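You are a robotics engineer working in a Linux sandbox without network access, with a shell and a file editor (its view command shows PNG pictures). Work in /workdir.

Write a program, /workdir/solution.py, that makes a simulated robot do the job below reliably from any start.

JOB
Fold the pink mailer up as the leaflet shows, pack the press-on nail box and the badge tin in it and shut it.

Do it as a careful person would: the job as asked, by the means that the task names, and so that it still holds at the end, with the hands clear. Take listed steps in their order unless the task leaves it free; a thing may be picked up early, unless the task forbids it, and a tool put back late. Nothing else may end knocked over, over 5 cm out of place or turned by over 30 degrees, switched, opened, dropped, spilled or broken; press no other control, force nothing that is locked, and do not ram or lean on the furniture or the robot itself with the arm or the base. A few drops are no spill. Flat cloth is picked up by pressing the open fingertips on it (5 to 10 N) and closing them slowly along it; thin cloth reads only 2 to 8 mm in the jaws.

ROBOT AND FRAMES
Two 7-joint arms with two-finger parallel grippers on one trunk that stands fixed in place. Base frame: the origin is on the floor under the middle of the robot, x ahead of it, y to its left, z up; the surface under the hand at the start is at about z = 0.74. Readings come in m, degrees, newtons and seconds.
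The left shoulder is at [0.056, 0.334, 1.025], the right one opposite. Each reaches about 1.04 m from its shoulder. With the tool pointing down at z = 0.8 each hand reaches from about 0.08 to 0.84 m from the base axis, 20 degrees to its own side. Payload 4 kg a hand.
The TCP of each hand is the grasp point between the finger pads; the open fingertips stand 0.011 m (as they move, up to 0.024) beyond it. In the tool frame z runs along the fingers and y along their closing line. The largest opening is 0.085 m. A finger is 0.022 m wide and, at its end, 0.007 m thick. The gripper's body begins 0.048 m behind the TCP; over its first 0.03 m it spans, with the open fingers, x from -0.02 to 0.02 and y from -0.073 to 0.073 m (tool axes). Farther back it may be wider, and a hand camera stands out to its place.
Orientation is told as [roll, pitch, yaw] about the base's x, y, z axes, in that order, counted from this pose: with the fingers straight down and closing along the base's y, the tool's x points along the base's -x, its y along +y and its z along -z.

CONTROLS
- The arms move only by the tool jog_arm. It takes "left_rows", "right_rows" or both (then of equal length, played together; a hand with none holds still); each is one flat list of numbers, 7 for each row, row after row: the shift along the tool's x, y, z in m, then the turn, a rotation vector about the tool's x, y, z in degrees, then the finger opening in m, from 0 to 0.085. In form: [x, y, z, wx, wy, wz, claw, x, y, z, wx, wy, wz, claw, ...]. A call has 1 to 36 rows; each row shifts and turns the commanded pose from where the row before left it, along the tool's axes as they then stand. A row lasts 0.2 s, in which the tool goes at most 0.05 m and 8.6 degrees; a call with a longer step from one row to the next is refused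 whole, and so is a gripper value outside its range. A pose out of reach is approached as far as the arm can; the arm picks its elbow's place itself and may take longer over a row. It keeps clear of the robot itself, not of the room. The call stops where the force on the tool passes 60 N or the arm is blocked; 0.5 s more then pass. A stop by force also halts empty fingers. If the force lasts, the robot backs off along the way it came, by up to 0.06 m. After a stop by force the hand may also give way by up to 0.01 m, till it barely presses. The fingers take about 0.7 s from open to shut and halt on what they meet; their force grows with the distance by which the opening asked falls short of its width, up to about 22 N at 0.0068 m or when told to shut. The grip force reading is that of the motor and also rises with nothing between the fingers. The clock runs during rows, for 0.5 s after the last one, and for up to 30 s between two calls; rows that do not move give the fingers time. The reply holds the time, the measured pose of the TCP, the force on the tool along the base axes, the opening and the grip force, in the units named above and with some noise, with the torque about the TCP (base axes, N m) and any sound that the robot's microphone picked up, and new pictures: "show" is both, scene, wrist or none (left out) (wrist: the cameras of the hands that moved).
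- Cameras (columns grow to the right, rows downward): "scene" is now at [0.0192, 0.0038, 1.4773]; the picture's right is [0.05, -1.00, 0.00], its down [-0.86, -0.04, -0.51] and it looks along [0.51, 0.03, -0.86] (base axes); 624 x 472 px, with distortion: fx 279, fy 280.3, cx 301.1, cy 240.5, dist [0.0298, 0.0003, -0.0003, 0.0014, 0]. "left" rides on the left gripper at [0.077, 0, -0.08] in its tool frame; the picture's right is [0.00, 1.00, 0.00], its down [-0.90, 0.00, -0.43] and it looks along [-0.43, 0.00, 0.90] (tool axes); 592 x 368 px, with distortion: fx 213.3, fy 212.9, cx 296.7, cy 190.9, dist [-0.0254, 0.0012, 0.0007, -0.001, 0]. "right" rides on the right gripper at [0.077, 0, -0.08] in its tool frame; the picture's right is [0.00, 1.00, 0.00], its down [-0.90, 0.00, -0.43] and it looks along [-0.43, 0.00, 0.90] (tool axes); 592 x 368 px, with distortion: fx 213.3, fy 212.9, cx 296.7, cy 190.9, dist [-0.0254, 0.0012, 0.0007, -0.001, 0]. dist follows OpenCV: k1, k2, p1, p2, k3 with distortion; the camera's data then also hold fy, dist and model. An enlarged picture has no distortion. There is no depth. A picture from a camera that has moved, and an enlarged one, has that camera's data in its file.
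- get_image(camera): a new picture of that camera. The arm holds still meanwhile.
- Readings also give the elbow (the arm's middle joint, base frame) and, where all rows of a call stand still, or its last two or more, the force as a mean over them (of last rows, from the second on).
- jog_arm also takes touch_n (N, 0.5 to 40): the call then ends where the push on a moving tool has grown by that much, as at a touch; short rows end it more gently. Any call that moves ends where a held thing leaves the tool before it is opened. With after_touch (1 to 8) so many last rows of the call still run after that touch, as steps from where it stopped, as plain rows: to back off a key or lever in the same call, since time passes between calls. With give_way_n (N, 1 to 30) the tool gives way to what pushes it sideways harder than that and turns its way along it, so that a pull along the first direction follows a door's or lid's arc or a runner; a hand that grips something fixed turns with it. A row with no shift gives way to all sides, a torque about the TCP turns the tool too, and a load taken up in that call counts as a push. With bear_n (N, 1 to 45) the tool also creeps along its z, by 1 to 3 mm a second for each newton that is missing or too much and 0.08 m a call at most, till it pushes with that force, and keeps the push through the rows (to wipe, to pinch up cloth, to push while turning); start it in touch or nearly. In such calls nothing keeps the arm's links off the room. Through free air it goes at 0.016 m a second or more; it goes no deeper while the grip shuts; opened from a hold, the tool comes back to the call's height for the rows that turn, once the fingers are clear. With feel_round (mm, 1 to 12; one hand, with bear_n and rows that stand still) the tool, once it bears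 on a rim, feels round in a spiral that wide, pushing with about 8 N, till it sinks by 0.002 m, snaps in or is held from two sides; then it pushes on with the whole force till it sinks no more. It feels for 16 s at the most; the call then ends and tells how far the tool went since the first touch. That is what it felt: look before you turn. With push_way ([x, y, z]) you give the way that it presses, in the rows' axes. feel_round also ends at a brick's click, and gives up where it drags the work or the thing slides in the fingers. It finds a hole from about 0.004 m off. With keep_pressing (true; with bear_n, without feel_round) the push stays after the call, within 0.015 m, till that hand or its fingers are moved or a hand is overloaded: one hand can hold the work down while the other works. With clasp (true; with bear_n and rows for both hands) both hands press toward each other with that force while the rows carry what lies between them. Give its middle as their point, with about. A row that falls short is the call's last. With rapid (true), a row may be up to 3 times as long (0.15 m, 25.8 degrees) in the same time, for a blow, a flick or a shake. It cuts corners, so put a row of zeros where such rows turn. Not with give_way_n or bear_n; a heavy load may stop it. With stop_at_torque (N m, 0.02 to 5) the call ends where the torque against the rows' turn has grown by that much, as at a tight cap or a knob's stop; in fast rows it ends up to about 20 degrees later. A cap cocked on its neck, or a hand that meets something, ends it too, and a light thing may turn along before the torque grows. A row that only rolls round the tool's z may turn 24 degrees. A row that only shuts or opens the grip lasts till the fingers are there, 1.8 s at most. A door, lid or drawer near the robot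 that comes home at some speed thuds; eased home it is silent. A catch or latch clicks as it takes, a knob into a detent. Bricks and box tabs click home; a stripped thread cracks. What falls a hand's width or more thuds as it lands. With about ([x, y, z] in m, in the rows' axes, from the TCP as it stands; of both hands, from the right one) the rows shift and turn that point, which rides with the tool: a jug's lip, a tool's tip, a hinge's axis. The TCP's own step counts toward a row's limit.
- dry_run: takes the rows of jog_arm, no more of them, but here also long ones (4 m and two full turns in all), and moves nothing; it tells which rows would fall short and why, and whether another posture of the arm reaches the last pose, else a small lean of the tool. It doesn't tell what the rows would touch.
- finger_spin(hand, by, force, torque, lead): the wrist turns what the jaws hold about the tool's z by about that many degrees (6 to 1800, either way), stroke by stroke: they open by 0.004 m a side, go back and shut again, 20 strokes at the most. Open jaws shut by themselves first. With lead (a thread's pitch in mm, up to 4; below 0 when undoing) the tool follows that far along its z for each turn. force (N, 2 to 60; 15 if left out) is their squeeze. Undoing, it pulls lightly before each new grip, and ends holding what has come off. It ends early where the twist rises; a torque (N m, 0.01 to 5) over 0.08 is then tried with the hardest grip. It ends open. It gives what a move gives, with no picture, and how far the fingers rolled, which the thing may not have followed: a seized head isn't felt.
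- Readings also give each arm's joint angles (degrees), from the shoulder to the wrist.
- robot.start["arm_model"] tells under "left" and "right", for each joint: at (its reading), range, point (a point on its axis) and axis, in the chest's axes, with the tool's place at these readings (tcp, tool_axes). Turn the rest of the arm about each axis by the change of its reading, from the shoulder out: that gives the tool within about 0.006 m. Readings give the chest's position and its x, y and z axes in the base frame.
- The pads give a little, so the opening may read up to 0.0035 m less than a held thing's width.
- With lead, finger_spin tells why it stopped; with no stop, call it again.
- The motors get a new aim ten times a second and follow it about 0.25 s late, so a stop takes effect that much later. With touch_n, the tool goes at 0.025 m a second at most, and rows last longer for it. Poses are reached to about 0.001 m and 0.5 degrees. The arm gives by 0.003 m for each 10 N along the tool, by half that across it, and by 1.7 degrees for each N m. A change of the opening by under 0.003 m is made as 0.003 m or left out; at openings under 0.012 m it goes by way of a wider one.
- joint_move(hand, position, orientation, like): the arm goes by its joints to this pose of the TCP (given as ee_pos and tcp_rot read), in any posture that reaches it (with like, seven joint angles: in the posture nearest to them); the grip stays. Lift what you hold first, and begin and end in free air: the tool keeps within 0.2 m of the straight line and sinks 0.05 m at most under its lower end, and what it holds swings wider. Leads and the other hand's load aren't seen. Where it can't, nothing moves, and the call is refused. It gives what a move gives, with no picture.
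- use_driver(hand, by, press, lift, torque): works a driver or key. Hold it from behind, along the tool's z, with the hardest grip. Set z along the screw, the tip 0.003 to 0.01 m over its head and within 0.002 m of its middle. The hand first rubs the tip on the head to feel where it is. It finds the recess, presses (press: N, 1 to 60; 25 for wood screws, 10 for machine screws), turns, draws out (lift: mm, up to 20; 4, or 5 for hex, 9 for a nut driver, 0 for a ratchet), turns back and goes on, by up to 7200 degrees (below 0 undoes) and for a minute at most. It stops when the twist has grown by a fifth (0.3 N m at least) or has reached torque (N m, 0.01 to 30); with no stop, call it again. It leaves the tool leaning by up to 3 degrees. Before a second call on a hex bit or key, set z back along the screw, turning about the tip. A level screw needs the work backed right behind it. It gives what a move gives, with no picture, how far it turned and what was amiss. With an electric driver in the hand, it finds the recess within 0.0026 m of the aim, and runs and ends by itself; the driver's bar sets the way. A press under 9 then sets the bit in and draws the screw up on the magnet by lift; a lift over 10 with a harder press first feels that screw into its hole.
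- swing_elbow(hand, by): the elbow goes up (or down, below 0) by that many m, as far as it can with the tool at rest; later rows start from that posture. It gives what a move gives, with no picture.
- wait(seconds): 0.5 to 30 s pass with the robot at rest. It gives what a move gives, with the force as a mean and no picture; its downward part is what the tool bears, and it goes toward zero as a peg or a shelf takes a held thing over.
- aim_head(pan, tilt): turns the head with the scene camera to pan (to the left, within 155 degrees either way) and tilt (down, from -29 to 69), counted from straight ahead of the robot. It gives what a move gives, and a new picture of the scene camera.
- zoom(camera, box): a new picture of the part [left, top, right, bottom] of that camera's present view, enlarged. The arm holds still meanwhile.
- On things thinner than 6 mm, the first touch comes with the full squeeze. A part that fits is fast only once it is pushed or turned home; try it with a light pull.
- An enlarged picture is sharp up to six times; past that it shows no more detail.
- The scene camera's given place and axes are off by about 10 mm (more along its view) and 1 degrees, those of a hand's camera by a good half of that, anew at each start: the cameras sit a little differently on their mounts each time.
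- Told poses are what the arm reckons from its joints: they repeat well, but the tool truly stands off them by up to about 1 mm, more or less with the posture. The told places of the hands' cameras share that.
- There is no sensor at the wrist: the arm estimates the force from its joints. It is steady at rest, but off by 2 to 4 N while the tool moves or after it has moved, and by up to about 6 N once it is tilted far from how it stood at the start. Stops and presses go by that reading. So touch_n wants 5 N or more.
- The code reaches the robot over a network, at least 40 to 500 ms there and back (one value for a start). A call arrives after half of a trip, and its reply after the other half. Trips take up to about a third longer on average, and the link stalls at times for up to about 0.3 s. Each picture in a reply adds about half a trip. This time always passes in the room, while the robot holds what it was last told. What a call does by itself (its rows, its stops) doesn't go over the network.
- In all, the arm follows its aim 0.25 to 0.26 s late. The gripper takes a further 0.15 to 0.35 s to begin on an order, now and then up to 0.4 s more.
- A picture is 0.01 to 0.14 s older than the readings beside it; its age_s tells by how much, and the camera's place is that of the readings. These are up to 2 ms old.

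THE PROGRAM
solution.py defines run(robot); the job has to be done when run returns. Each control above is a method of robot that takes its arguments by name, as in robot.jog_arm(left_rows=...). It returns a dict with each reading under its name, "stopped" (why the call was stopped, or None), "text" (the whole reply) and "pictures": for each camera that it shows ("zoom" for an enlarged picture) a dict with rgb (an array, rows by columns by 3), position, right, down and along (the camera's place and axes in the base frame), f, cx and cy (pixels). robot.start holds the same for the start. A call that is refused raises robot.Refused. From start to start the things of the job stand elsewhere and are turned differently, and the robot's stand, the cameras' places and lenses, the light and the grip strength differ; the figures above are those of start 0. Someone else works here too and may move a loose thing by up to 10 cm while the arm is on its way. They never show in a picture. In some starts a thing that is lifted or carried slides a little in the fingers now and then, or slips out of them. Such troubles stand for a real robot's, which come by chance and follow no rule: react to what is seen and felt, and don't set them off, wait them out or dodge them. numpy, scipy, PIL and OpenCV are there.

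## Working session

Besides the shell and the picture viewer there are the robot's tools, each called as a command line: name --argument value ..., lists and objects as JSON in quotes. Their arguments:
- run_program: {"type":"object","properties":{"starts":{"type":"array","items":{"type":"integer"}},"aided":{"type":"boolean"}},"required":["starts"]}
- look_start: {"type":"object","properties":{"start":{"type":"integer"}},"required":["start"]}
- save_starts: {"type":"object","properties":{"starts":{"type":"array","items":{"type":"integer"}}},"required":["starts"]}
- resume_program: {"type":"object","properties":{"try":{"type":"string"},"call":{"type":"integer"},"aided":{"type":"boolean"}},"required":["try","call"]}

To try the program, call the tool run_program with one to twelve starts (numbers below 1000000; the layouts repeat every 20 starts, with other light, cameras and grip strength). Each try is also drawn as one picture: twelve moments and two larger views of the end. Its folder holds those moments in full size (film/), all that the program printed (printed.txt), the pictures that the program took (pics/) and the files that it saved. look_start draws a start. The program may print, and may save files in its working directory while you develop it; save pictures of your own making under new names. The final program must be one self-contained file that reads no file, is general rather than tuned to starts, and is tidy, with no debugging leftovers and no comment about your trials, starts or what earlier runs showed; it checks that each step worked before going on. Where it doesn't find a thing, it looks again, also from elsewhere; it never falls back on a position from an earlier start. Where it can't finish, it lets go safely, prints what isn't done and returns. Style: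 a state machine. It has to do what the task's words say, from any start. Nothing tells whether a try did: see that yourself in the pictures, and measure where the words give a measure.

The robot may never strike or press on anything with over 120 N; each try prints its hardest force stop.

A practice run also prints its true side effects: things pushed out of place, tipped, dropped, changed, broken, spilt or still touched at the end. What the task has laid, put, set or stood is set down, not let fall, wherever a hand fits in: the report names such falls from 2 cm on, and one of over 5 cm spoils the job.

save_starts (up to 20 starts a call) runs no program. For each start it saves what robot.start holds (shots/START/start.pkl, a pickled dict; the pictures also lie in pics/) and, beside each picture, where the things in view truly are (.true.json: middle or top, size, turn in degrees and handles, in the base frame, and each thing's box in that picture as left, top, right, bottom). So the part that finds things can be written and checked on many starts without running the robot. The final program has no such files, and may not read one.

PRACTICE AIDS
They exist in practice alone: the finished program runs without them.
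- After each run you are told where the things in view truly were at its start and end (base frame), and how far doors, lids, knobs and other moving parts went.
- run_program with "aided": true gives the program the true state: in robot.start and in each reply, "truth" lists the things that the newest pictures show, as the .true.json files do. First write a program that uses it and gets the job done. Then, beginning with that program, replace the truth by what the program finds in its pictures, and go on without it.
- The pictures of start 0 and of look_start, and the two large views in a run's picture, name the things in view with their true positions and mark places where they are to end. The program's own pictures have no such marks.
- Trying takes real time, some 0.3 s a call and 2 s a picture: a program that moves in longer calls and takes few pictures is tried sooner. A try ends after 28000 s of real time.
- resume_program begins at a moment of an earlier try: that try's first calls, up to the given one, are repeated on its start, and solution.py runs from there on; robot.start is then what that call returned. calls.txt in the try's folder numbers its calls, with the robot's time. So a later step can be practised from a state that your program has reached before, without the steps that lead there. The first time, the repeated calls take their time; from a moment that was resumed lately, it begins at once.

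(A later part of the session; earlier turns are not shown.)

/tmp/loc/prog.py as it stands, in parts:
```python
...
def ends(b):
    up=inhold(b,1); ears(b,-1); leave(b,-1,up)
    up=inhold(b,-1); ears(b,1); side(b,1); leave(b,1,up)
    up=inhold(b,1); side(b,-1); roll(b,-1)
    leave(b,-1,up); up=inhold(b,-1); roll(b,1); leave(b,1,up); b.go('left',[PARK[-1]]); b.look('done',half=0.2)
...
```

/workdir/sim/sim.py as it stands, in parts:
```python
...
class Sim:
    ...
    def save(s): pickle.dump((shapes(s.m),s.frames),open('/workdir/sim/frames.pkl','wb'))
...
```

run_program --starts '[315,327,302,311,334,326,320,305]'

```text
start 315: the program ran to its end; ended at 895 s after 373 calls; force stops 0; side effects: none; picture: runs/052_start315/film.png
truly, at the start (base frame, m): pink mailer middle [0.475, 0.032, 0.741], turned -80.0 degrees; press-on nail box middle [0.577, 0.316, 0.749], turned -125.0 degrees; pink mailer inside top [0.479, 0.033, 0.743], turned -80.0 degrees; badge tin middle [0.549, -0.309, 0.749], turned -94.0 degrees; pink mailer right inner wall middle [0.508, -0.151, 0.741], turned to -0.0 degrees (shut 90.0, open 0.0); pink mailer right wall top middle [0.503, -0.12, 0.741], turned to -0.0 degrees (shut 90.0, open 0.0); pink mailer right outer wall middle [0.497, -0.089, 0.741], turned to -0.0 degrees (shut 90.0, open 0.0); pink mailer right back ear middle [0.573, -0.065, 0.741], turned to 0.0 degrees (shut 90.0, open 0.0); pink mailer left back ear middle [0.533, 0.157, 0.741], turned to 0.0 degrees (shut 90.0, open 0.0); pink mailer left wall top middle [0.448, 0.184, 0.741], turned to -0.0 degrees (shut 90.0, open 0.0); pink mailer left inner wall middle [0.442, 0.215, 0.741], turned to -0.0 degrees (shut 90.0, open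 0.0); pink mailer right front ear middle [0.417, -0.093, 0.741], turned to -0.0 degrees (shut 90.0, open 0.0); pink mailer left outer wall middle [0.454, 0.153, 0.741], turned to -0.0 degrees (shut 90.0, open 0.0); pink mailer left lid wing middle [0.614, 0.162, 0.741], turned to 0.0 degrees (shut 90.0, open 0.0); pink mailer right lid wing middle [0.651, -0.041, 0.741], turned to 0.0 degrees (shut 90.0, open 0.0); pink mailer left front ear middle [0.378, 0.129, 0.741], turned to -0.0 degrees (shut 90.0, open 0.0)
truly, at the end (base frame, m): pink mailer middle [0.422, 0.002, 0.741], turned -91.0 degrees; press-on nail box middle [0.427, 0.041, 0.752], turned 179.0 degrees; pink mailer left wall top middle [0.423, 0.092, 0.8], turned to 81.6 degrees (shut 90.0, open 0.0); pink mailer right wall top middle [0.421, -0.088, 0.8], turned to 81.6 degrees (shut 90.0, open 0.0); pink mailer left outer wall middle [0.424, 0.096, 0.771], turned to 89.6 degrees (shut 90.0, open 0.0); pink mailer left front ear middle [0.394, 0.093, 0.769], turned to 89.4 degrees (shut 90.0, open 0.0); pink mailer right outer wall middle [0.421, -0.091, 0.771], turned to 89.6 degrees (shut 90.0, open 0.0); pink mailer right front ear middle [0.391, -0.088, 0.769], turned to 89.4 degrees (shut 90.0, open 0.0); pink mailer left inner wall middle [0.423, 0.088, 0.772], turned to 97.6 degrees (shut 90.0, open 0.0); pink mailer right inner wall middle [0.421, -0.084, 0.772], turned to 97.6 degrees (shut 90.0, open 0.0); pink mailer left lid wing middle [0.424, 0.082, 0.776], turned to 96.6 degrees (shut 90.0, open 0.0); pink mailer right lid wing middle [0.422, -0.078, 0.776], turned to 96.6 degrees (shut 90.0, open 0.0)
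truly, parts that move: pink mailer right inner wall turns from 90 (shut) to 0 (open) degrees: -0 at the start, -0 to 109.2 on the way, 97.6 at the end; pink mailer right wall top turns from 90 (shut) to 0 (open) degrees: -0 at the start, -0 to 99.1 on the way, 81.6 at the end; pink mailer right outer wall turns from 90 (shut) to 0 (open) degrees: -0 at the start, -0 to 90.5 on the way, 89.6 at the end; pink mailer right back ear turns from 90 (shut) to 0 (open) degrees: 0 at the start, -26.3 to 154.3 on the way, 89.5 at the end; pink mailer left back ear turns from 90 (shut) to 0 (open) degrees: 0 at the start, -26.3 to 153.8 on the way, 89.5 at the end; pink mailer left wall top turns from 90 (shut) to 0 (open) degrees: -0 at the start, -0 to 97.7 on the way, 81.6 at the end; pink mailer left inner wall turns from 90 (shut) to 0 (open) degrees: -0 at the start, -0 to 109.2 on the way, 97.6 at the end; pink mailer right front ear turns from 90 (shut) to 0 (open) degrees: -0 at the start, -31.6 to 156.2 on the way, 89.4 at the end
The mailer is folded, packed and shut.

start 327: the program ran to its end; ended at 771 s after 373 calls; force stops 0; side effects: none; picture: runs/052_start327/film.png
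truly, at the start (base frame, m): pink mailer middle [0.473, 0.16, 0.741], turned -94.0 degrees; press-on nail box middle [0.531, 0.457, 0.749], turned -81.0 degrees; pink mailer inside top [0.477, 0.159, 0.743], turned -94.0 degrees; badge tin middle [0.572, -0.171, 0.749], turned -69.0 degrees; pink mailer left inner wall middle [0.487, 0.346, 0.741], turned to -0.0 degrees (shut 90.0, open 0.0); pink mailer left wall top middle [0.485, 0.314, 0.741], turned to -0.0 degrees (shut 90.0, open 0.0); pink mailer left outer wall middle [0.483, 0.282, 0.741], turned to -0.0 degrees (shut 90.0, open 0.0); pink mailer left back ear middle [0.561, 0.266, 0.741], turned to 0.0 degrees (shut 90.0, open 0.0); pink mailer left front ear middle [0.403, 0.278, 0.741], turned to -0.0 degrees (shut 90.0, open 0.0); pink mailer left lid wing middle [0.64, 0.251, 0.741], turned to 0.0 degrees (shut 90.0, open 0.0); pink mailer back wall middle [0.554, 0.154, 0.741], turned to -0.0 degrees (shut 90.0, open 0.0); pink mailer front wall middle [0.393, 0.166, 0.741], turned to 0.0 degrees (shut 90.0, open 0.0); pink mailer lid middle [0.632, 0.148, 0.741], turned to -0.0 degrees (shut 90.0, open 0.0); pink mailer tuck flap middle [0.707, 0.142, 0.741], turned to -0.0 degrees (shut 90.0, open 0.0)
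truly, at the end (base frame, m): pink mailer middle [0.426, -0.002, 0.741], turned -91.0 degrees; press-on nail box middle [0.429, 0.035, 0.752], turned 179.0 degrees; pink mailer right wall top middle [0.425, -0.092, 0.8], turned to 80.6 degrees (shut 90.0, open 0.0); pink mailer left wall top middle [0.427, 0.089, 0.8], turned to 80.1 degrees (shut 90.0, open 0.0); pink mailer right outer wall middle [0.425, -0.095, 0.771], turned to 89.6 degrees (shut 90.0, open 0.0); pink mailer right front ear middle [0.395, -0.091, 0.769], turned to 89.4 degrees (shut 90.0, open 0.0); pink mailer left outer wall middle [0.427, 0.092, 0.771], turned to 89.6 degrees (shut 90.0, open 0.0); pink mailer left front ear middle [0.398, 0.089, 0.769], turned to 89.4 degrees (shut 90.0, open 0.0); pink mailer right inner wall middle [0.425, -0.088, 0.772], turned to 98.6 degrees (shut 90.0, open 0.0); pink mailer left inner wall middle [0.427, 0.085, 0.772], turned to 99.1 degrees (shut 90.0, open 0.0); pink mailer right lid wing middle [0.426, -0.081, 0.776], turned to 96.7 degrees (shut 90.0, open 0.0); pink mailer left lid wing middle [0.428, 0.078, 0.776], turned to 96.7 degrees (shut 90.0, open 0.0)
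truly, parts that move: pink mailer left inner wall turns from 90 (shut) to 0 (open) degrees: -0 at the start, -0 to 109.7 on the way, 99.1 at the end; pink mailer left wall top turns from 90 (shut) to 0 (open) degrees: -0 at the start, -0 to 96.2 on the way, 80.1 at the end; pink mailer left outer wall turns from 90 (shut) to 0 (open) degrees: -0 at the start, -0 to 90.5 on the way, 89.6 at the end; pink mailer left back ear turns from 90 (shut) to 0 (open) degrees: 0 at the start, -23.6 to 156.1 on the way, 89.5 at the end; pink mailer left front ear turns from 90 (shut) to 0 (open) degrees: -0 at the start, -26.9 to 153.1 on the way, 89.4 at the end; pink mailer left lid wing turns from 90 (shut) to 0 (open) degrees: 0 at the start, -0.5 to 166.5 on the way, 96.7 at the end; pink mailer back wall turns from 90 (shut) to 0 (open) degrees: -0 at the start, -0 to 146.5 on the way, 91.3 at the end; pink mailer front wall turns from 90 (shut) to 0 (open) degrees: 0 at the start, 0 to 146 on the way, 89.2 at the end
The mailer is folded, packed and shut.

start 302: the program ran to its end; ended at 800 s after 372 calls; force stops 0; side effects: none; picture: runs/052_start302/film.png
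truly, at the start (base frame, m): pink mailer middle [0.445, -0.069, 0.741], turned -101.0 degrees; press-on nail box middle [0.49, 0.276, 0.749], turned 7.0 degrees; pink mailer inside top [0.449, -0.07, 0.743], turned -101.0 degrees; badge tin middle [0.501, -0.319, 0.749], turned -73.0 degrees; pink mailer right inner wall middle [0.41, -0.252, 0.741], turned to -0.0 degrees (shut 90.0, open 0.0); pink mailer right wall top middle [0.416, -0.221, 0.741], turned to -0.0 degrees (shut 90.0, open 0.0); pink mailer left inner wall middle [0.48, 0.114, 0.741], turned to -0.0 degrees (shut 90.0, open 0.0); pink mailer right back ear middle [0.502, -0.194, 0.741], turned to 0.0 degrees (shut 90.0, open 0.0); pink mailer right outer wall middle [0.422, -0.189, 0.741], turned to -0.0 degrees (shut 90.0, open 0.0); pink mailer left wall top middle [0.474, 0.083, 0.741], turned to -0.0 degrees (shut 90.0, open 0.0); pink mailer left front ear middle [0.388, 0.056, 0.741], turned to -0.0 degrees (shut 90.0, open 0.0); pink mailer left outer wall middle [0.468, 0.052, 0.741], turned to -0.0 degrees (shut 90.0, open 0.0); pink mailer right lid wing middle [0.583, -0.2, 0.741], turned to 0.0 degrees (shut 90.0, open 0.0); pink mailer right front ear middle [0.346, -0.165, 0.741], turned to -0.0 degrees (shut 90.0, open 0.0); pink mailer left back ear middle [0.544, 0.027, 0.741], turned to 0.0 degrees (shut 90.0, open 0.0); pink mailer back wall middle [0.524, -0.084, 0.741], turned to -0.0 degrees (shut 90.0, open 0.0)
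truly, at the end (base frame, m): pink mailer middle [0.426, -0.001, 0.741], turned -89.0 degrees; press-on nail box middle [0.43, 0.038, 0.752], turned 0.0 degrees; pink mailer right wall top middle [0.427, -0.091, 0.8], turned to 80.6 degrees (shut 90.0, open 0.0); pink mailer left wall top middle [0.425, 0.089, 0.8], turned to 81.1 degrees (shut 90.0, open 0.0); pink mailer right outer wall middle [0.427, -0.094, 0.771], turned to 89.6 degrees (shut 90.0, open 0.0); pink mailer left outer wall middle [0.425, 0.093, 0.771], turned to 89.6 degrees (shut 90.0, open 0.0); pink mailer right front ear middle [0.398, -0.091, 0.769], turned to 89.4 degrees (shut 90.0, open 0.0); pink mailer left front ear middle [0.396, 0.089, 0.769], turned to 89.4 degrees (shut 90.0, open 0.0); pink mailer right inner wall middle [0.427, -0.087, 0.772], turned to 98.6 degrees (shut 90.0, open 0.0); pink mailer left inner wall middle [0.425, 0.086, 0.772], turned to 98.1 degrees (shut 90.0, open 0.0); pink mailer right lid wing middle [0.428, -0.08, 0.776], turned to 98.4 degrees (shut 90.0, open 0.0); pink mailer left lid wing middle [0.426, 0.078, 0.776], turned to 98.3 degrees (shut 90.0, open 0.0)
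truly, parts that move: pink mailer right inner wall turns from 90 (shut) to 0 (open) degrees: -0 at the start, -0 to 109.3 on the way, 98.6 at the end; pink mailer right wall top turns from 90 (shut) to 0 (open) degrees: -0 at the start, -0 to 99 on the way, 80.6 at the end; pink mailer left inner wall turns from 90 (shut) to 0 (open) degrees: -0 at the start, -0 to 109.2 on the way, 98.1 at the end; pink mailer right back ear turns from 90 (shut) to 0 (open) degrees: 0 at the start, -24.4 to 154.6 on the way, 89.5 at the end; pink mailer right outer wall turns from 90 (shut) to 0 (open) degrees: -0 at the start, -0 to 90.5 on the way, 89.6 at the end; pink mailer left wall top turns from 90 (shut) to 0 (open) degrees: -0 at the start, -0 to 97.2 on the way, 81.1 at the end; pink mailer left front ear turns from 90 (shut) to 0 (open) degrees: -0 at the start, -32.9 to 152.5 on the way, 89.4 at the end; pink mailer left outer wall turns from 90 (shut) to 0 (open) degrees: -0 at the start, -0 to 90.5 on the way, 89.6 at the end
The mailer is folded, packed and shut.

start 311: the program ran to its end; ended at 745 s after 379 calls; force stops 0; side effects: none; picture: runs/052_start311/film.png
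truly, at the start (base frame, m): pink mailer middle [0.535, -0.09, 0.741], turned -128.0 degrees; press-on nail box middle [0.615, 0.33, 0.749], turned 71.0 degrees; pink mailer inside top [0.538, -0.092, 0.743], turned -128.0 degrees; badge tin middle [0.622, -0.37, 0.749], turned -95.0 degrees; pink mailer left front ear middle [0.541, 0.048, 0.741], turned to -0.0 degrees (shut 90.0, open 0.0); pink mailer right back ear middle [0.528, -0.227, 0.741], turned to 0.0 degrees (shut 90.0, open 0.0); pink mailer right outer wall middle [0.46, -0.186, 0.741], turned to -0.0 degrees (shut 90.0, open 0.0); pink mailer right wall top middle [0.44, -0.212, 0.741], turned to -0.0 degrees (shut 90.0, open 0.0); pink mailer right inner wall middle [0.421, -0.237, 0.741], turned to -0.0 degrees (shut 90.0, open 0.0); pink mailer left inner wall middle [0.649, 0.058, 0.741], turned to -0.0 degrees (shut 90.0, open 0.0); pink mailer left wall top middle [0.629, 0.033, 0.741], turned to -0.0 degrees (shut 90.0, open 0.0); pink mailer left outer wall middle [0.61, 0.007, 0.741], turned to -0.0 degrees (shut 90.0, open 0.0); pink mailer right lid wing middle [0.598, -0.269, 0.741], turned to 0.0 degrees (shut 90.0, open 0.0); pink mailer right front ear middle [0.403, -0.13, 0.741], turned to -0.0 degrees (shut 90.0, open 0.0); pink mailer back wall middle [0.598, -0.139, 0.741], turned to -0.0 degrees (shut 90.0, open 0.0); pink mailer front wall middle [0.471, -0.04, 0.741], turned to 0.0 degrees (shut 90.0, open 0.0)
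truly, at the end (base frame, m): pink mailer middle [0.47, 0.001, 0.741], turned -91.0 degrees; press-on nail box middle [0.473, 0.037, 0.752], turned -1.0 degrees; pink mailer right wall top middle [0.47, -0.09, 0.8], turned to 80.4 degrees (shut 90.0, open 0.0); pink mailer left wall top middle [0.471, 0.091, 0.8], turned to 81.2 degrees (shut 90.0, open 0.0); pink mailer left front ear middle [0.442, 0.091, 0.769], turned to 89.4 degrees (shut 90.0, open 0.0); pink mailer right front ear middle [0.44, -0.089, 0.769], turned to 89.4 degrees (shut 90.0, open 0.0); pink mailer left outer wall middle [0.471, 0.094, 0.771], turned to 89.6 degrees (shut 90.0, open 0.0); pink mailer right outer wall middle [0.47, -0.093, 0.771], turned to 89.6 degrees (shut 90.0, open 0.0); pink mailer right inner wall middle [0.47, -0.086, 0.772], turned to 98.8 degrees (shut 90.0, open 0.0); pink mailer left inner wall middle [0.471, 0.087, 0.772], turned to 98.0 degrees (shut 90.0, open 0.0); pink mailer right lid wing middle [0.471, -0.079, 0.776], turned to 95.8 degrees (shut 90.0, open 0.0); pink mailer left lid wing middle [0.472, 0.08, 0.776], turned to 96.8 degrees (shut 90.0, open 0.0)
truly, parts that move: pink mailer left front ear turns from 90 (shut) to 0 (open) degrees: -0 at the start, -28.2 to 154.3 on the way, 89.4 at the end; pink mailer right back ear turns from 90 (shut) to 0 (open) degrees: 0 at the start, -25.6 to 154.5 on the way, 89.5 at the end; pink mailer right outer wall turns from 90 (shut) to 0 (open) degrees: -0 at the start, -0 to 90.5 on the way, 89.6 at the end; pink mailer right wall top turns from 90 (shut) to 0 (open) degrees: -0 at the start, -0 to 99.1 on the way, 80.4 at the end; pink mailer right inner wall turns from 90 (shut) to 0 (open) degrees: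 -0 at the start, -0 to 109.1 on the way, 98.8 at the end; pink mailer left inner wall turns from 90 (shut) to 0 (open) degrees: -0 at the start, -0 to 109 on the way, 98 at the end; pink mailer left wall top turns from 90 (shut) to 0 (open) degrees: -0 at the start, -0 to 97.2 on the way, 81.2 at the end; pink mailer left outer wall turns from 90 (shut) to 0 (open) degrees: -0 at the start, -0 to 90.5 on the way, 89.6 at the end
The mailer is folded, packed and shut.

start 334: the program ran to its end; ended at 744 s after 371 calls; force stops 0; side effects: none; picture: runs/052_start334/film.png
truly, at the start (base frame, m): pink mailer middle [0.415, -0.12, 0.741], turned -78.0 degrees; press-on nail box middle [0.555, 0.221, 0.749], turned 160.0 degrees; pink mailer inside top [0.419, -0.119, 0.743], turned -78.0 degrees; badge tin middle [0.519, -0.399, 0.749], turned -130.0 degrees; pink mailer left lid wing middle [0.551, 0.013, 0.741], turned to 0.0 degrees (shut 90.0, open 0.0); pink mailer right inner wall middle [0.454, -0.303, 0.741], turned to -0.0 degrees (shut 90.0, open 0.0); pink mailer right wall top middle [0.447, -0.272, 0.741], turned to -0.0 degrees (shut 90.0, open 0.0); pink mailer right outer wall middle [0.441, -0.24, 0.741], turned to -0.0 degrees (shut 90.0, open 0.0); pink mailer left back ear middle [0.47, 0.006, 0.741], turned to 0.0 degrees (shut 90.0, open 0.0); pink mailer right back ear middle [0.516, -0.214, 0.741], turned to 0.0 degrees (shut 90.0, open 0.0); pink mailer right front ear middle [0.361, -0.246, 0.741], turned to -0.0 degrees (shut 90.0, open 0.0); pink mailer left wall top middle [0.384, 0.031, 0.741], turned to -0.0 degrees (shut 90.0, open 0.0); pink mailer left inner wall middle [0.377, 0.062, 0.741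], turned to -0.0 degrees (shut 90.0, open 0.0); pink mailer left outer wall middle [0.39, 0.0, 0.741], turned to -0.0 degrees (shut 90.0, open 0.0); pink mailer lid middle [0.571, -0.087, 0.741], turned to -0.0 degrees (shut 90.0, open 0.0); pink mailer tuck flap middle [0.645, -0.072, 0.741], turned to -0.0 degrees (shut 90.0, open 0.0)
truly, at the end (base frame, m): pink mailer middle [0.425, 0.0, 0.741], turned -91.0 degrees; press-on nail box middle [0.429, 0.037, 0.752], turned 178.0 degrees; pink mailer left wall top middle [0.427, 0.091, 0.8], turned to 81.1 degrees (shut 90.0, open 0.0); pink mailer right wall top middle [0.423, -0.09, 0.8], turned to 80.6 degrees (shut 90.0, open 0.0); pink mailer left outer wall middle [0.427, 0.094, 0.771], turned to 89.6 degrees (shut 90.0, open 0.0); pink mailer right outer wall middle [0.423, -0.093, 0.771], turned to 89.6 degrees (shut 90.0, open 0.0); pink mailer left front ear middle [0.398, 0.091, 0.769], turned to 89.4 degrees (shut 90.0, open 0.0); pink mailer right front ear middle [0.393, -0.089, 0.769], turned to 89.4 degrees (shut 90.0, open 0.0); pink mailer left inner wall middle [0.427, 0.087, 0.772], turned to 98.1 degrees (shut 90.0, open 0.0); pink mailer right inner wall middle [0.423, -0.086, 0.772], turned to 98.6 degrees (shut 90.0, open 0.0); pink mailer left lid wing middle [0.428, 0.08, 0.776], turned to 96.6 degrees (shut 90.0, open 0.0); pink mailer right lid wing middle [0.424, -0.079, 0.776], turned to 96.7 degrees (shut 90.0, open 0.0)
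truly, parts that move: pink mailer left lid wing turns from 90 (shut) to 0 (open) degrees: 0 at the start, -0.9 to 165.9 on the way, 96.6 at the end; pink mailer right inner wall turns from 90 (shut) to 0 (open) degrees: -0 at the start, -0 to 109.5 on the way, 98.6 at the end; pink mailer right wall top turns from 90 (shut) to 0 (open) degrees: -0 at the start, -0 to 99.1 on the way, 80.6 at the end; pink mailer right outer wall turns from 90 (shut) to 0 (open) degrees: -0 at the start, -0 to 90.6 on the way, 89.6 at the end; pink mailer left back ear turns from 90 (shut) to 0 (open) degrees: 0 at the start, -24.8 to 156.5 on the way, 89.5 at the end; pink mailer right back ear turns from 90 (shut) to 0 (open) degrees: 0 at the start, -24.8 to 156.5 on the way, 89.5 at the end; pink mailer right front ear turns from 90 (shut) to 0 (open) degrees: -0 at the start, -30.9 to 153.1 on the way, 89.4 at the end; pink mailer left wall top turns from 90 (shut) to 0 (open) degrees: -0 at the start, -0 to 96.4 on the way, 81.1 at the end
The mailer is folded, packed and shut.

start 326: the program ran to its end; ended at 809 s after 367 calls; force stops 0; side effects: none; picture: runs/052_start326/film.png
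truly, at the start (base frame, m): pink mailer middle [0.483, -0.013, 0.741], turned -99.0 degrees; press-on nail box middle [0.534, 0.324, 0.749], turned -60.0 degrees; pink mailer inside top [0.487, -0.014, 0.743], turned -99.0 degrees; badge tin middle [0.558, -0.309, 0.749], turned -93.0 degrees; pink mailer right inner wall middle [0.454, -0.198, 0.741], turned to -0.0 degrees (shut 90.0, open 0.0); pink mailer right wall top middle [0.459, -0.166, 0.741], turned to -0.0 degrees (shut 90.0, open 0.0); pink mailer right back ear middle [0.544, -0.137, 0.741], turned to 0.0 degrees (shut 90.0, open 0.0); pink mailer right outer wall middle [0.464, -0.135, 0.741], turned to -0.0 degrees (shut 90.0, open 0.0); pink mailer left inner wall middle [0.512, 0.171, 0.741], turned to -0.0 degrees (shut 90.0, open 0.0); pink mailer left wall top middle [0.507, 0.14, 0.741], turned to -0.0 degrees (shut 90.0, open 0.0); pink mailer right lid wing middle [0.625, -0.14, 0.741], turned to 0.0 degrees (shut 90.0, open 0.0); pink mailer left outer wall middle [0.502, 0.108, 0.741], turned to -0.0 degrees (shut 90.0, open 0.0); pink mailer right front ear middle [0.387, -0.112, 0.741], turned to -0.0 degrees (shut 90.0, open 0.0); pink mailer left back ear middle [0.578, 0.085, 0.741], turned to 0.0 degrees (shut 90.0, open 0.0); pink mailer left front ear middle [0.422, 0.11, 0.741], turned to -0.0 degrees (shut 90.0, open 0.0); pink mailer back wall middle [0.563, -0.026, 0.741], turned to -0.0 degrees (shut 90.0, open 0.0)
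truly, at the end (base frame, m): pink mailer middle [0.426, -0.001, 0.741], turned -90.0 degrees; press-on nail box middle [0.43, 0.036, 0.752], turned 180.0 degrees; pink mailer right wall top middle [0.426, -0.091, 0.8], turned to 80.6 degrees (shut 90.0, open 0.0); pink mailer left wall top middle [0.426, 0.089, 0.8], turned to 79.9 degrees (shut 90.0, open 0.0); pink mailer right outer wall middle [0.426, -0.095, 0.771], turned to 89.6 degrees (shut 90.0, open 0.0); pink mailer right front ear middle [0.397, -0.091, 0.769], turned to 89.4 degrees (shut 90.0, open 0.0); pink mailer left outer wall middle [0.426, 0.092, 0.771], turned to 89.6 degrees (shut 90.0, open 0.0); pink mailer left front ear middle [0.396, 0.089, 0.769], turned to 89.4 degrees (shut 90.0, open 0.0); pink mailer right inner wall middle [0.426, -0.087, 0.772], turned to 98.6 degrees (shut 90.0, open 0.0); pink mailer left inner wall middle [0.426, 0.085, 0.773], turned to 99.2 degrees (shut 90.0, open 0.0); pink mailer right lid wing middle [0.427, -0.081, 0.776], turned to 96.5 degrees (shut 90.0, open 0.0); pink mailer left lid wing middle [0.427, 0.079, 0.776], turned to 96.4 degrees (shut 90.0, open 0.0)
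truly, parts that move: pink mailer right inner wall turns from 90 (shut) to 0 (open) degrees: -0 at the start, -0 to 109 on the way, 98.6 at the end; pink mailer right wall top turns from 90 (shut) to 0 (open) degrees: -0 at the start, -0 to 99.1 on the way, 80.6 at the end; pink mailer right back ear turns from 90 (shut) to 0 (open) degrees: 0 at the start, -24 to 156.1 on the way, 89.5 at the end; pink mailer right outer wall turns from 90 (shut) to 0 (open) degrees: -0 at the start, -0 to 90.5 on the way, 89.6 at the end; pink mailer left inner wall turns from 90 (shut) to 0 (open) degrees: -0 at the start, -0 to 109.2 on the way, 99.2 at the end; pink mailer left wall top turns from 90 (shut) to 0 (open) degrees: -0 at the start, -0 to 96.3 on the way, 79.9 at the end; pink mailer right lid wing turns from 90 (shut) to 0 (open) degrees: 0 at the start, -0.1 to 167.1 on the way, 96.5 at the end; pink mailer left outer wall turns from 90 (shut) to 0 (open) degrees: -0 at the start, -0 to 90.5 on the way, 89.6 at the end
The mailer is folded, packed and shut.

start 320: the program ran to its end; ended at 784 s after 406 calls; force stops 0; side effects: none; picture: runs/052_start320/film.png
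truly, at the start (base frame, m): pink mailer middle [0.474, 0.161, 0.741], turned -84.0 degrees; press-on nail box middle [0.604, 0.382, 0.749], turned 23.0 degrees; pink mailer inside top [0.478, 0.162, 0.743], turned -84.0 degrees; badge tin middle [0.543, -0.21, 0.749], turned -105.0 degrees; pink mailer right inner wall middle [0.494, -0.024, 0.741], turned to -0.0 degrees (shut 90.0, open 0.0); pink mailer right wall top middle [0.491, 0.007, 0.741], turned to -0.0 degrees (shut 90.0, open 0.0); pink mailer right outer wall middle [0.487, 0.04, 0.741], turned to -0.0 degrees (shut 90.0, open 0.0); pink mailer right front ear middle [0.407, 0.041, 0.741], turned to -0.0 degrees (shut 90.0, open 0.0); pink mailer left wall top middle [0.457, 0.315, 0.741], turned to -0.0 degrees (shut 90.0, open 0.0); pink mailer left inner wall middle [0.453, 0.347, 0.741], turned to -0.0 degrees (shut 90.0, open 0.0); pink mailer left outer wall middle [0.46, 0.283, 0.741], turned to -0.0 degrees (shut 90.0, open 0.0); pink mailer right back ear middle [0.565, 0.058, 0.741], turned to 0.0 degrees (shut 90.0, open 0.0); pink mailer left front ear middle [0.383, 0.265, 0.741], turned to -0.0 degrees (shut 90.0, open 0.0); pink mailer left back ear middle [0.54, 0.282, 0.741], turned to 0.0 degrees (shut 90.0, open 0.0); pink mailer front wall middle [0.394, 0.153, 0.741], turned to 0.0 degrees (shut 90.0, open 0.0); pink mailer right lid wing middle [0.644, 0.076, 0.741], turned to 0.0 degrees (shut 90.0, open 0.0)
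truly, at the end (base frame, m): pink mailer middle [0.425, 0.0, 0.741], turned -89.0 degrees; press-on nail box middle [0.428, 0.036, 0.752], turned 1.0 degrees; pink mailer inside top [0.429, 0.0, 0.743], turned -89.0 degrees; badge tin middle [0.433, -0.039, 0.752], turned -36.0 degrees; pink mailer right wall top middle [0.426, -0.09, 0.8], turned to 80.3 degrees (shut 90.0, open 0.0); pink mailer left wall top middle [0.424, 0.09, 0.8], turned to 79.7 degrees (shut 90.0, open 0.0); pink mailer right outer wall middle [0.426, -0.093, 0.771], turned to 89.6 degrees (shut 90.0, open 0.0); pink mailer left outer wall middle [0.424, 0.094, 0.771], turned to 89.6 degrees (shut 90.0, open 0.0); pink mailer right front ear middle [0.396, -0.09, 0.769], turned to 89.4 degrees (shut 90.0, open 0.0); pink mailer left front ear middle [0.394, 0.09, 0.769], turned to 89.4 degrees (shut 90.0, open 0.0); pink mailer right inner wall middle [0.425, -0.086, 0.772], turned to 98.9 degrees (shut 90.0, open 0.0); pink mailer left inner wall middle [0.424, 0.087, 0.773], turned to 99.5 degrees (shut 90.0, open 0.0); pink mailer right back ear middle [0.454, -0.09, 0.769], turned to 89.5 degrees (shut 90.0, open 0.0); pink mailer right lid wing middle [0.426, -0.08, 0.776], turned to 96.2 degrees (shut 90.0, open 0.0); pink mailer left lid wing middle [0.425, 0.08, 0.776], turned to 96.7 degrees (shut 90.0, open 0.0)
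truly, parts that move: pink mailer right inner wall turns from 90 (shut) to 0 (open) degrees: -0 at the start, -0 to 108.7 on the way, 98.9 at the end; pink mailer right wall top turns from 90 (shut) to 0 (open) degrees: -0 at the start, -0 to 99 on the way, 80.3 at the end; pink mailer right outer wall turns from 90 (shut) to 0 (open) degrees: -0 at the start, -0 to 90.6 on the way, 89.6 at the end; pink mailer right front ear turns from 90 (shut) to 0 (open) degrees: -0 at the start, -28.5 to 152.6 on the way, 89.4 at the end; pink mailer left wall top turns from 90 (shut) to 0 (open) degrees: -0 at the start, -0 to 94.1 on the way, 79.7 at the end; pink mailer left inner wall turns from 90 (shut) to 0 (open) degrees: -0 at the start, -0 to 109.5 on the way, 99.5 at the end; pink mailer left outer wall turns from 90 (shut) to 0 (open) degrees: -0 at the start, -0 to 90.5 on the way, 89.6 at the end; pink mailer right back ear turns from 90 (shut) to 0 (open) degrees: 0 at the start, -24.2 to 156.1 on the way, 89.5 at the end
PACK: stopped in row 5 (right hand): the held thing left the tool; the commanded pose is now the measured one
The mailer is folded, packed and shut.

start 305: the program ran to its end; ended at 794 s after 391 calls; force stops 0; side effects: none; picture: runs/052_start305/film.png
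truly, at the start (base frame, m): pink mailer middle [0.51, 0.091, 0.741], turned -51.0 degrees; press-on nail box middle [0.605, 0.385, 0.749], turned -176.0 degrees; pink mailer inside top [0.514, 0.094, 0.743], turned -51.0 degrees; badge tin middle [0.529, -0.21, 0.749], turned -109.0 degrees; pink mailer right front ear middle [0.52, -0.046, 0.741], turned to -0.0 degrees (shut 90.0, open 0.0); pink mailer left lid wing middle [0.569, 0.272, 0.741], turned to 0.0 degrees (shut 90.0, open 0.0); pink mailer right wall top middle [0.608, -0.029, 0.741], turned to -0.0 degrees (shut 90.0, open 0.0); pink mailer right inner wall middle [0.628, -0.053, 0.741], turned to -0.0 degrees (shut 90.0, open 0.0); pink mailer right outer wall middle [0.588, -0.004, 0.741], turned to -0.0 degrees (shut 90.0, open 0.0); pink mailer left back ear middle [0.501, 0.228, 0.741], turned to 0.0 degrees (shut 90.0, open 0.0); pink mailer front wall middle [0.448, 0.04, 0.741], turned to 0.0 degrees (shut 90.0, open 0.0); pink mailer left inner wall middle [0.393, 0.236, 0.741], turned to -0.0 degrees (shut 90.0, open 0.0); pink mailer left wall top middle [0.413, 0.211, 0.741], turned to -0.0 degrees (shut 90.0, open 0.0); pink mailer right back ear middle [0.643, 0.054, 0.741], turned to 0.0 degrees (shut 90.0, open 0.0); pink mailer left outer wall middle [0.433, 0.186, 0.741], turned to -0.0 degrees (shut 90.0, open 0.0); pink mailer lid middle [0.634, 0.192, 0.741], turned to -0.0 degrees (shut 90.0, open 0.0)
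truly, at the end (base frame, m): pink mailer middle [0.433, -0.001, 0.741], turned -89.0 degrees; press-on nail box middle [0.437, 0.036, 0.752], turned -179.0 degrees; pink mailer right wall top middle [0.434, -0.092, 0.8], turned to 80.9 degrees (shut 90.0, open 0.0); pink mailer left wall top middle [0.432, 0.089, 0.8], turned to 80.4 degrees (shut 90.0, open 0.0); pink mailer right outer wall middle [0.434, -0.095, 0.771], turned to 89.6 degrees (shut 90.0, open 0.0); pink mailer right front ear middle [0.405, -0.092, 0.769], turned to 89.4 degrees (shut 90.0, open 0.0); pink mailer left outer wall middle [0.432, 0.092, 0.771], turned to 89.6 degrees (shut 90.0, open 0.0); pink mailer left front ear middle [0.402, 0.088, 0.769], turned to 89.4 degrees (shut 90.0, open 0.0); pink mailer right inner wall middle [0.434, -0.088, 0.772], turned to 98.3 degrees (shut 90.0, open 0.0); pink mailer left inner wall middle [0.432, 0.085, 0.772], turned to 98.8 degrees (shut 90.0, open 0.0); pink mailer right lid wing middle [0.435, -0.081, 0.776], turned to 97.8 degrees (shut 90.0, open 0.0); pink mailer left lid wing middle [0.433, 0.078, 0.776], turned to 98.0 degrees (shut 90.0, open 0.0)
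truly, parts that move: pink mailer right front ear turns from 90 (shut) to 0 (open) degrees: -0 at the start, -27.9 to 152.7 on the way, 89.4 at the end; pink mailer left lid wing turns from 90 (shut) to 0 (open) degrees: 0 at the start, -0.5 to 167.8 on the way, 98 at the end; pink mailer right wall top turns from 90 (shut) to 0 (open) degrees: -0 at the start, -0 to 98.8 on the way, 80.9 at the end; pink mailer right inner wall turns from 90 (shut) to 0 (open) degrees: -0 at the start, -0 to 109.5 on the way, 98.3 at the end; pink mailer right outer wall turns from 90 (shut) to 0 (open) degrees: -0 at the start, -0 to 90.6 on the way, 89.6 at the end; pink mailer left back ear turns from 90 (shut) to 0 (open) degrees: 0 at the start, -23.2 to 155.6 on the way, 89.5 at the end; pink mailer front wall turns from 90 (shut) to 0 (open) degrees: 0 at the start, 0 to 147 on the way, 89.2 at the end; pink mailer left inner wall turns from 90 (shut) to 0 (open) degrees: -0 at the start, -0 to 108.7 on the way, 98.8 at the end
The mailer is folded, packed and shut.
```

View /workdir/runs/052_start320/film.png

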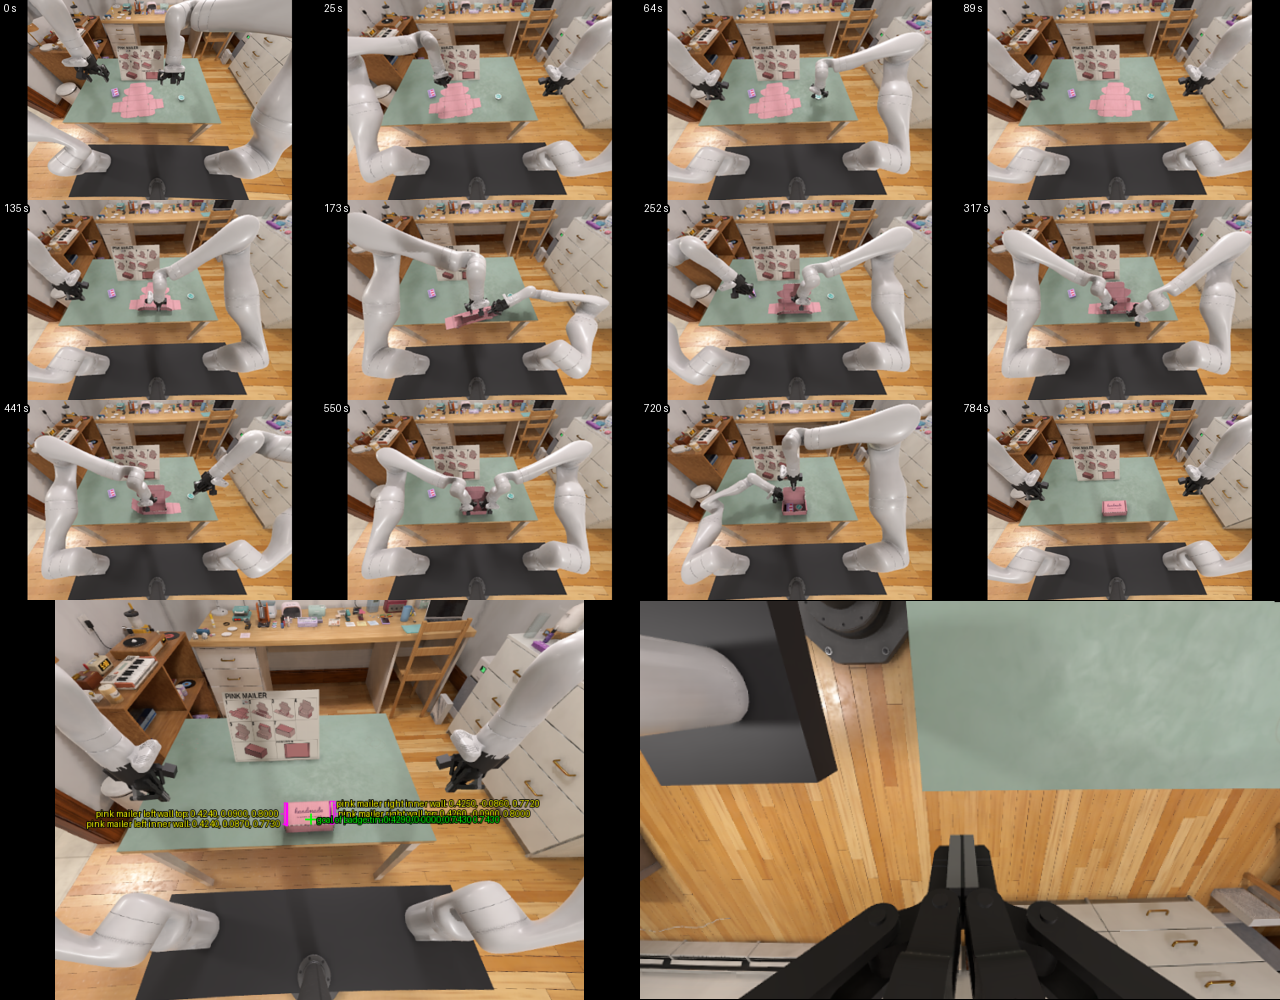

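```bash
cd /workdir && ls runs/052_start320 runs/052_start320/film; ls runs/052_start320/pics | grep png | tail -32; cat tools/mont.py
```

```text
runs/052_start320:
calls.txt
film
film.png
pics
printed.txt
solution.py

runs/052_start320/film:
00_0s.png
01_25s.png
02_64s.png
03_89s.png
04_135s.png
05_173s.png
06_252s.png
07_317s.png
08_441s.png
09_550s.png
10_720s.png
11_784s.png
357_left.png
363_zoom.png
369_zoom.png
370_zoom.png
371_zoom.png
372_zoom.png
373_zoom.png
376_right.png
389_zoom.png
390_zoom.png
391_zoom.png
392_zoom.png
396_left.png
397_right.png
399_zoom.png
400_zoom.png
403_right.png
409_zoom.png
414_zoom.png
415_zoom.png
416_zoom.png
417_zoom.png
418_zoom.png
420_zoom.png
432_zoom.png
433_zoom.png
434_zoom.png
435_zoom.png
437_zoom.png
452_right.png
453_zoom.png
455_zoom.png
import sys
from PIL import Image, ImageDraw
def mont(files,out,cols=3,scale=1.0):
    ims=[Image.open(f).convert('RGB') for f in files]
    ims=[i.resize((int(i.width*scale),int(i.height*scale)),Image.LANCZOS) for i in ims]
    w=max(i.width for i in ims);h=max(i.height for i in ims)
    cols=min(cols,len(ims))
    W=Image.new('RGB',(w*cols,h*((len(ims)+cols-1)//cols)))
    for k,(i,f) in enumerate(zip(ims,files)):
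        ImageDraw.Draw(i).text((3,3),f.split('/')[-1],fill=(255,255,0),stroke_width=1,stroke_fill=(0,0,0))
        W.paste(i,((k%cols)*w,(k//cols)*h))
    W.save(out)
if __name__=='__main__':
    mont(sys.argv[3:],'/workdir/pics/m.png',int(sys.argv[1]),float(sys.argv[2]))
```

```bash
cd /workdir && sed -n 1,400p src/f_job.py | grep -n "def " ; tail -62 runs/052_start320/calls.txt | cut -c1-150
```

```text
14:def leaflet():
72:    def __init__(self, robot):
84:    def run(self):
104:    def survey(self):
112:    def choose(self):
125:    def clear(self):
132:    def place(self):
144:    def fold(self):
150:    def check(self):
157:    def pack(self):
168:    def nudge(self):
177:    def recover(self):
186:    def give_up(self):
193:    def look(self, hoped=None):
197:    def flaw(self):
207:    def tick_off(self):
212:    def find_items(self):
218:    def items_askew(self):
220:        def askew(name, x, y):
225:    def lid_is_up(self):
228:    def items_in_the_way(self):
232:    def station(self):
240:    def at_station(self):
246:    def next_drag(self, goal):
259:def run(robot):
345 681.5 s zoom
346 681.6 s zoom
347 683.6 s jog_arm
348 684.7 s wait
349 684.7 s get_image
350 684.8 s get_image
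351 686.5 s jog_arm
352 686.7 s zoom
353 686.9 s zoom
354 688.9 s jog_arm
355 689.9 s wait
356 690.0 s get_image
357 690.8 s jog_arm
358 692.2 s jog_arm
359 693.9 s jog_arm
360 694.7 s jog_arm
361 696.4 s jog_arm
362 696.5 s zoom
363 698.9 s jog_arm
364 701.3 s jog_arm
365 706.0 s jog_arm
366 709.0 s jog_arm
367 709.0 s zoom
368 709.3 s zoom
369 709.4 s zoom
370 709.5 s zoom
371 709.7 s zoom
372 714.4 s jog_arm
373 714.6 s zoom
374 716.4 s jog_arm
375 718.3 s jog_arm
376 720.3 s jog_arm
377 724.9 s jog_arm
378 729.5 s wait
379 732.0 s jog_arm
380 736.7 s jog_arm
381 739.6 s jog_arm
382 742.7 s jog_arm
383 745.0 s joint_move
384 745.0 s zoom
385 745.8 s zoom
386 746.0 s zoom
387 746.1 s zoom
388 750.2 s jog_arm
389 750.2 s zoom
390 752.6 s jog_arm
391 754.5 s jog_arm
392 755.3 s jog_arm
393 758.6 s jog_arm
394 760.2 s jog_arm
395 762.5 s jog_arm
396 763.7 s jog_arm
397 766.3 s wait
398 768.2 s jog_arm
399 771.2 s jog_arm
400 774.1 s jog_arm
401 778.2 s jog_arm
402 779.3 s wait
403 779.4 s get_image
404 779.5 s zoom
405 783.6 s jog_arm
406 783.7 s zoom
```

```bash
cd /workdir && cat > tools/ends.py <<'EOF'
import sys,glob,os
from PIL import Image, ImageDraw
rows=[]
for run in sys.argv[1:]:
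    for d in sorted(glob.glob(f'runs/{run}_start*')):
        p=sorted(glob.glob(d+'/pics/*.png'),key=lambda f:int(os.path.basename(f).split('_')[0]))
        # the last right-hand picture but one is the look at the tin; the zooms after it show the packed box
        r=[i for i,f in enumerate(p) if 'right' in f]
        k=r[-2]
        z=[f for f in p[k:r[-1]] if 'zoom' in f]
        rows.append((d.split('start')[-1],[z[1] if len(z)>1 else z[0],p[r[-1]+1],p[-1]]))
w,h=250,188
cols=2
W=Image.new('RGB',(w*3*cols,h*((len(rows)+cols-1)//cols)))
for i,(n,fs) in enumerate(rows):
    for j,f in enumerate(fs):
        im=Image.open(f).convert('RGB'); im.thumbnail((w,h),Image.LANCZOS)
        ImageDraw.Draw(im).text((3,3),n+' '+os.path.basename(f),fill=(255,255,0),stroke_width=1,stroke_fill=(0,0,0))
        W.paste(im,(((i%cols)*3+j)*w,(i//cols)*h))
W.save('pics/ends.png')
EOF
python tools/ends.py 052
```

```text
(no output)
```

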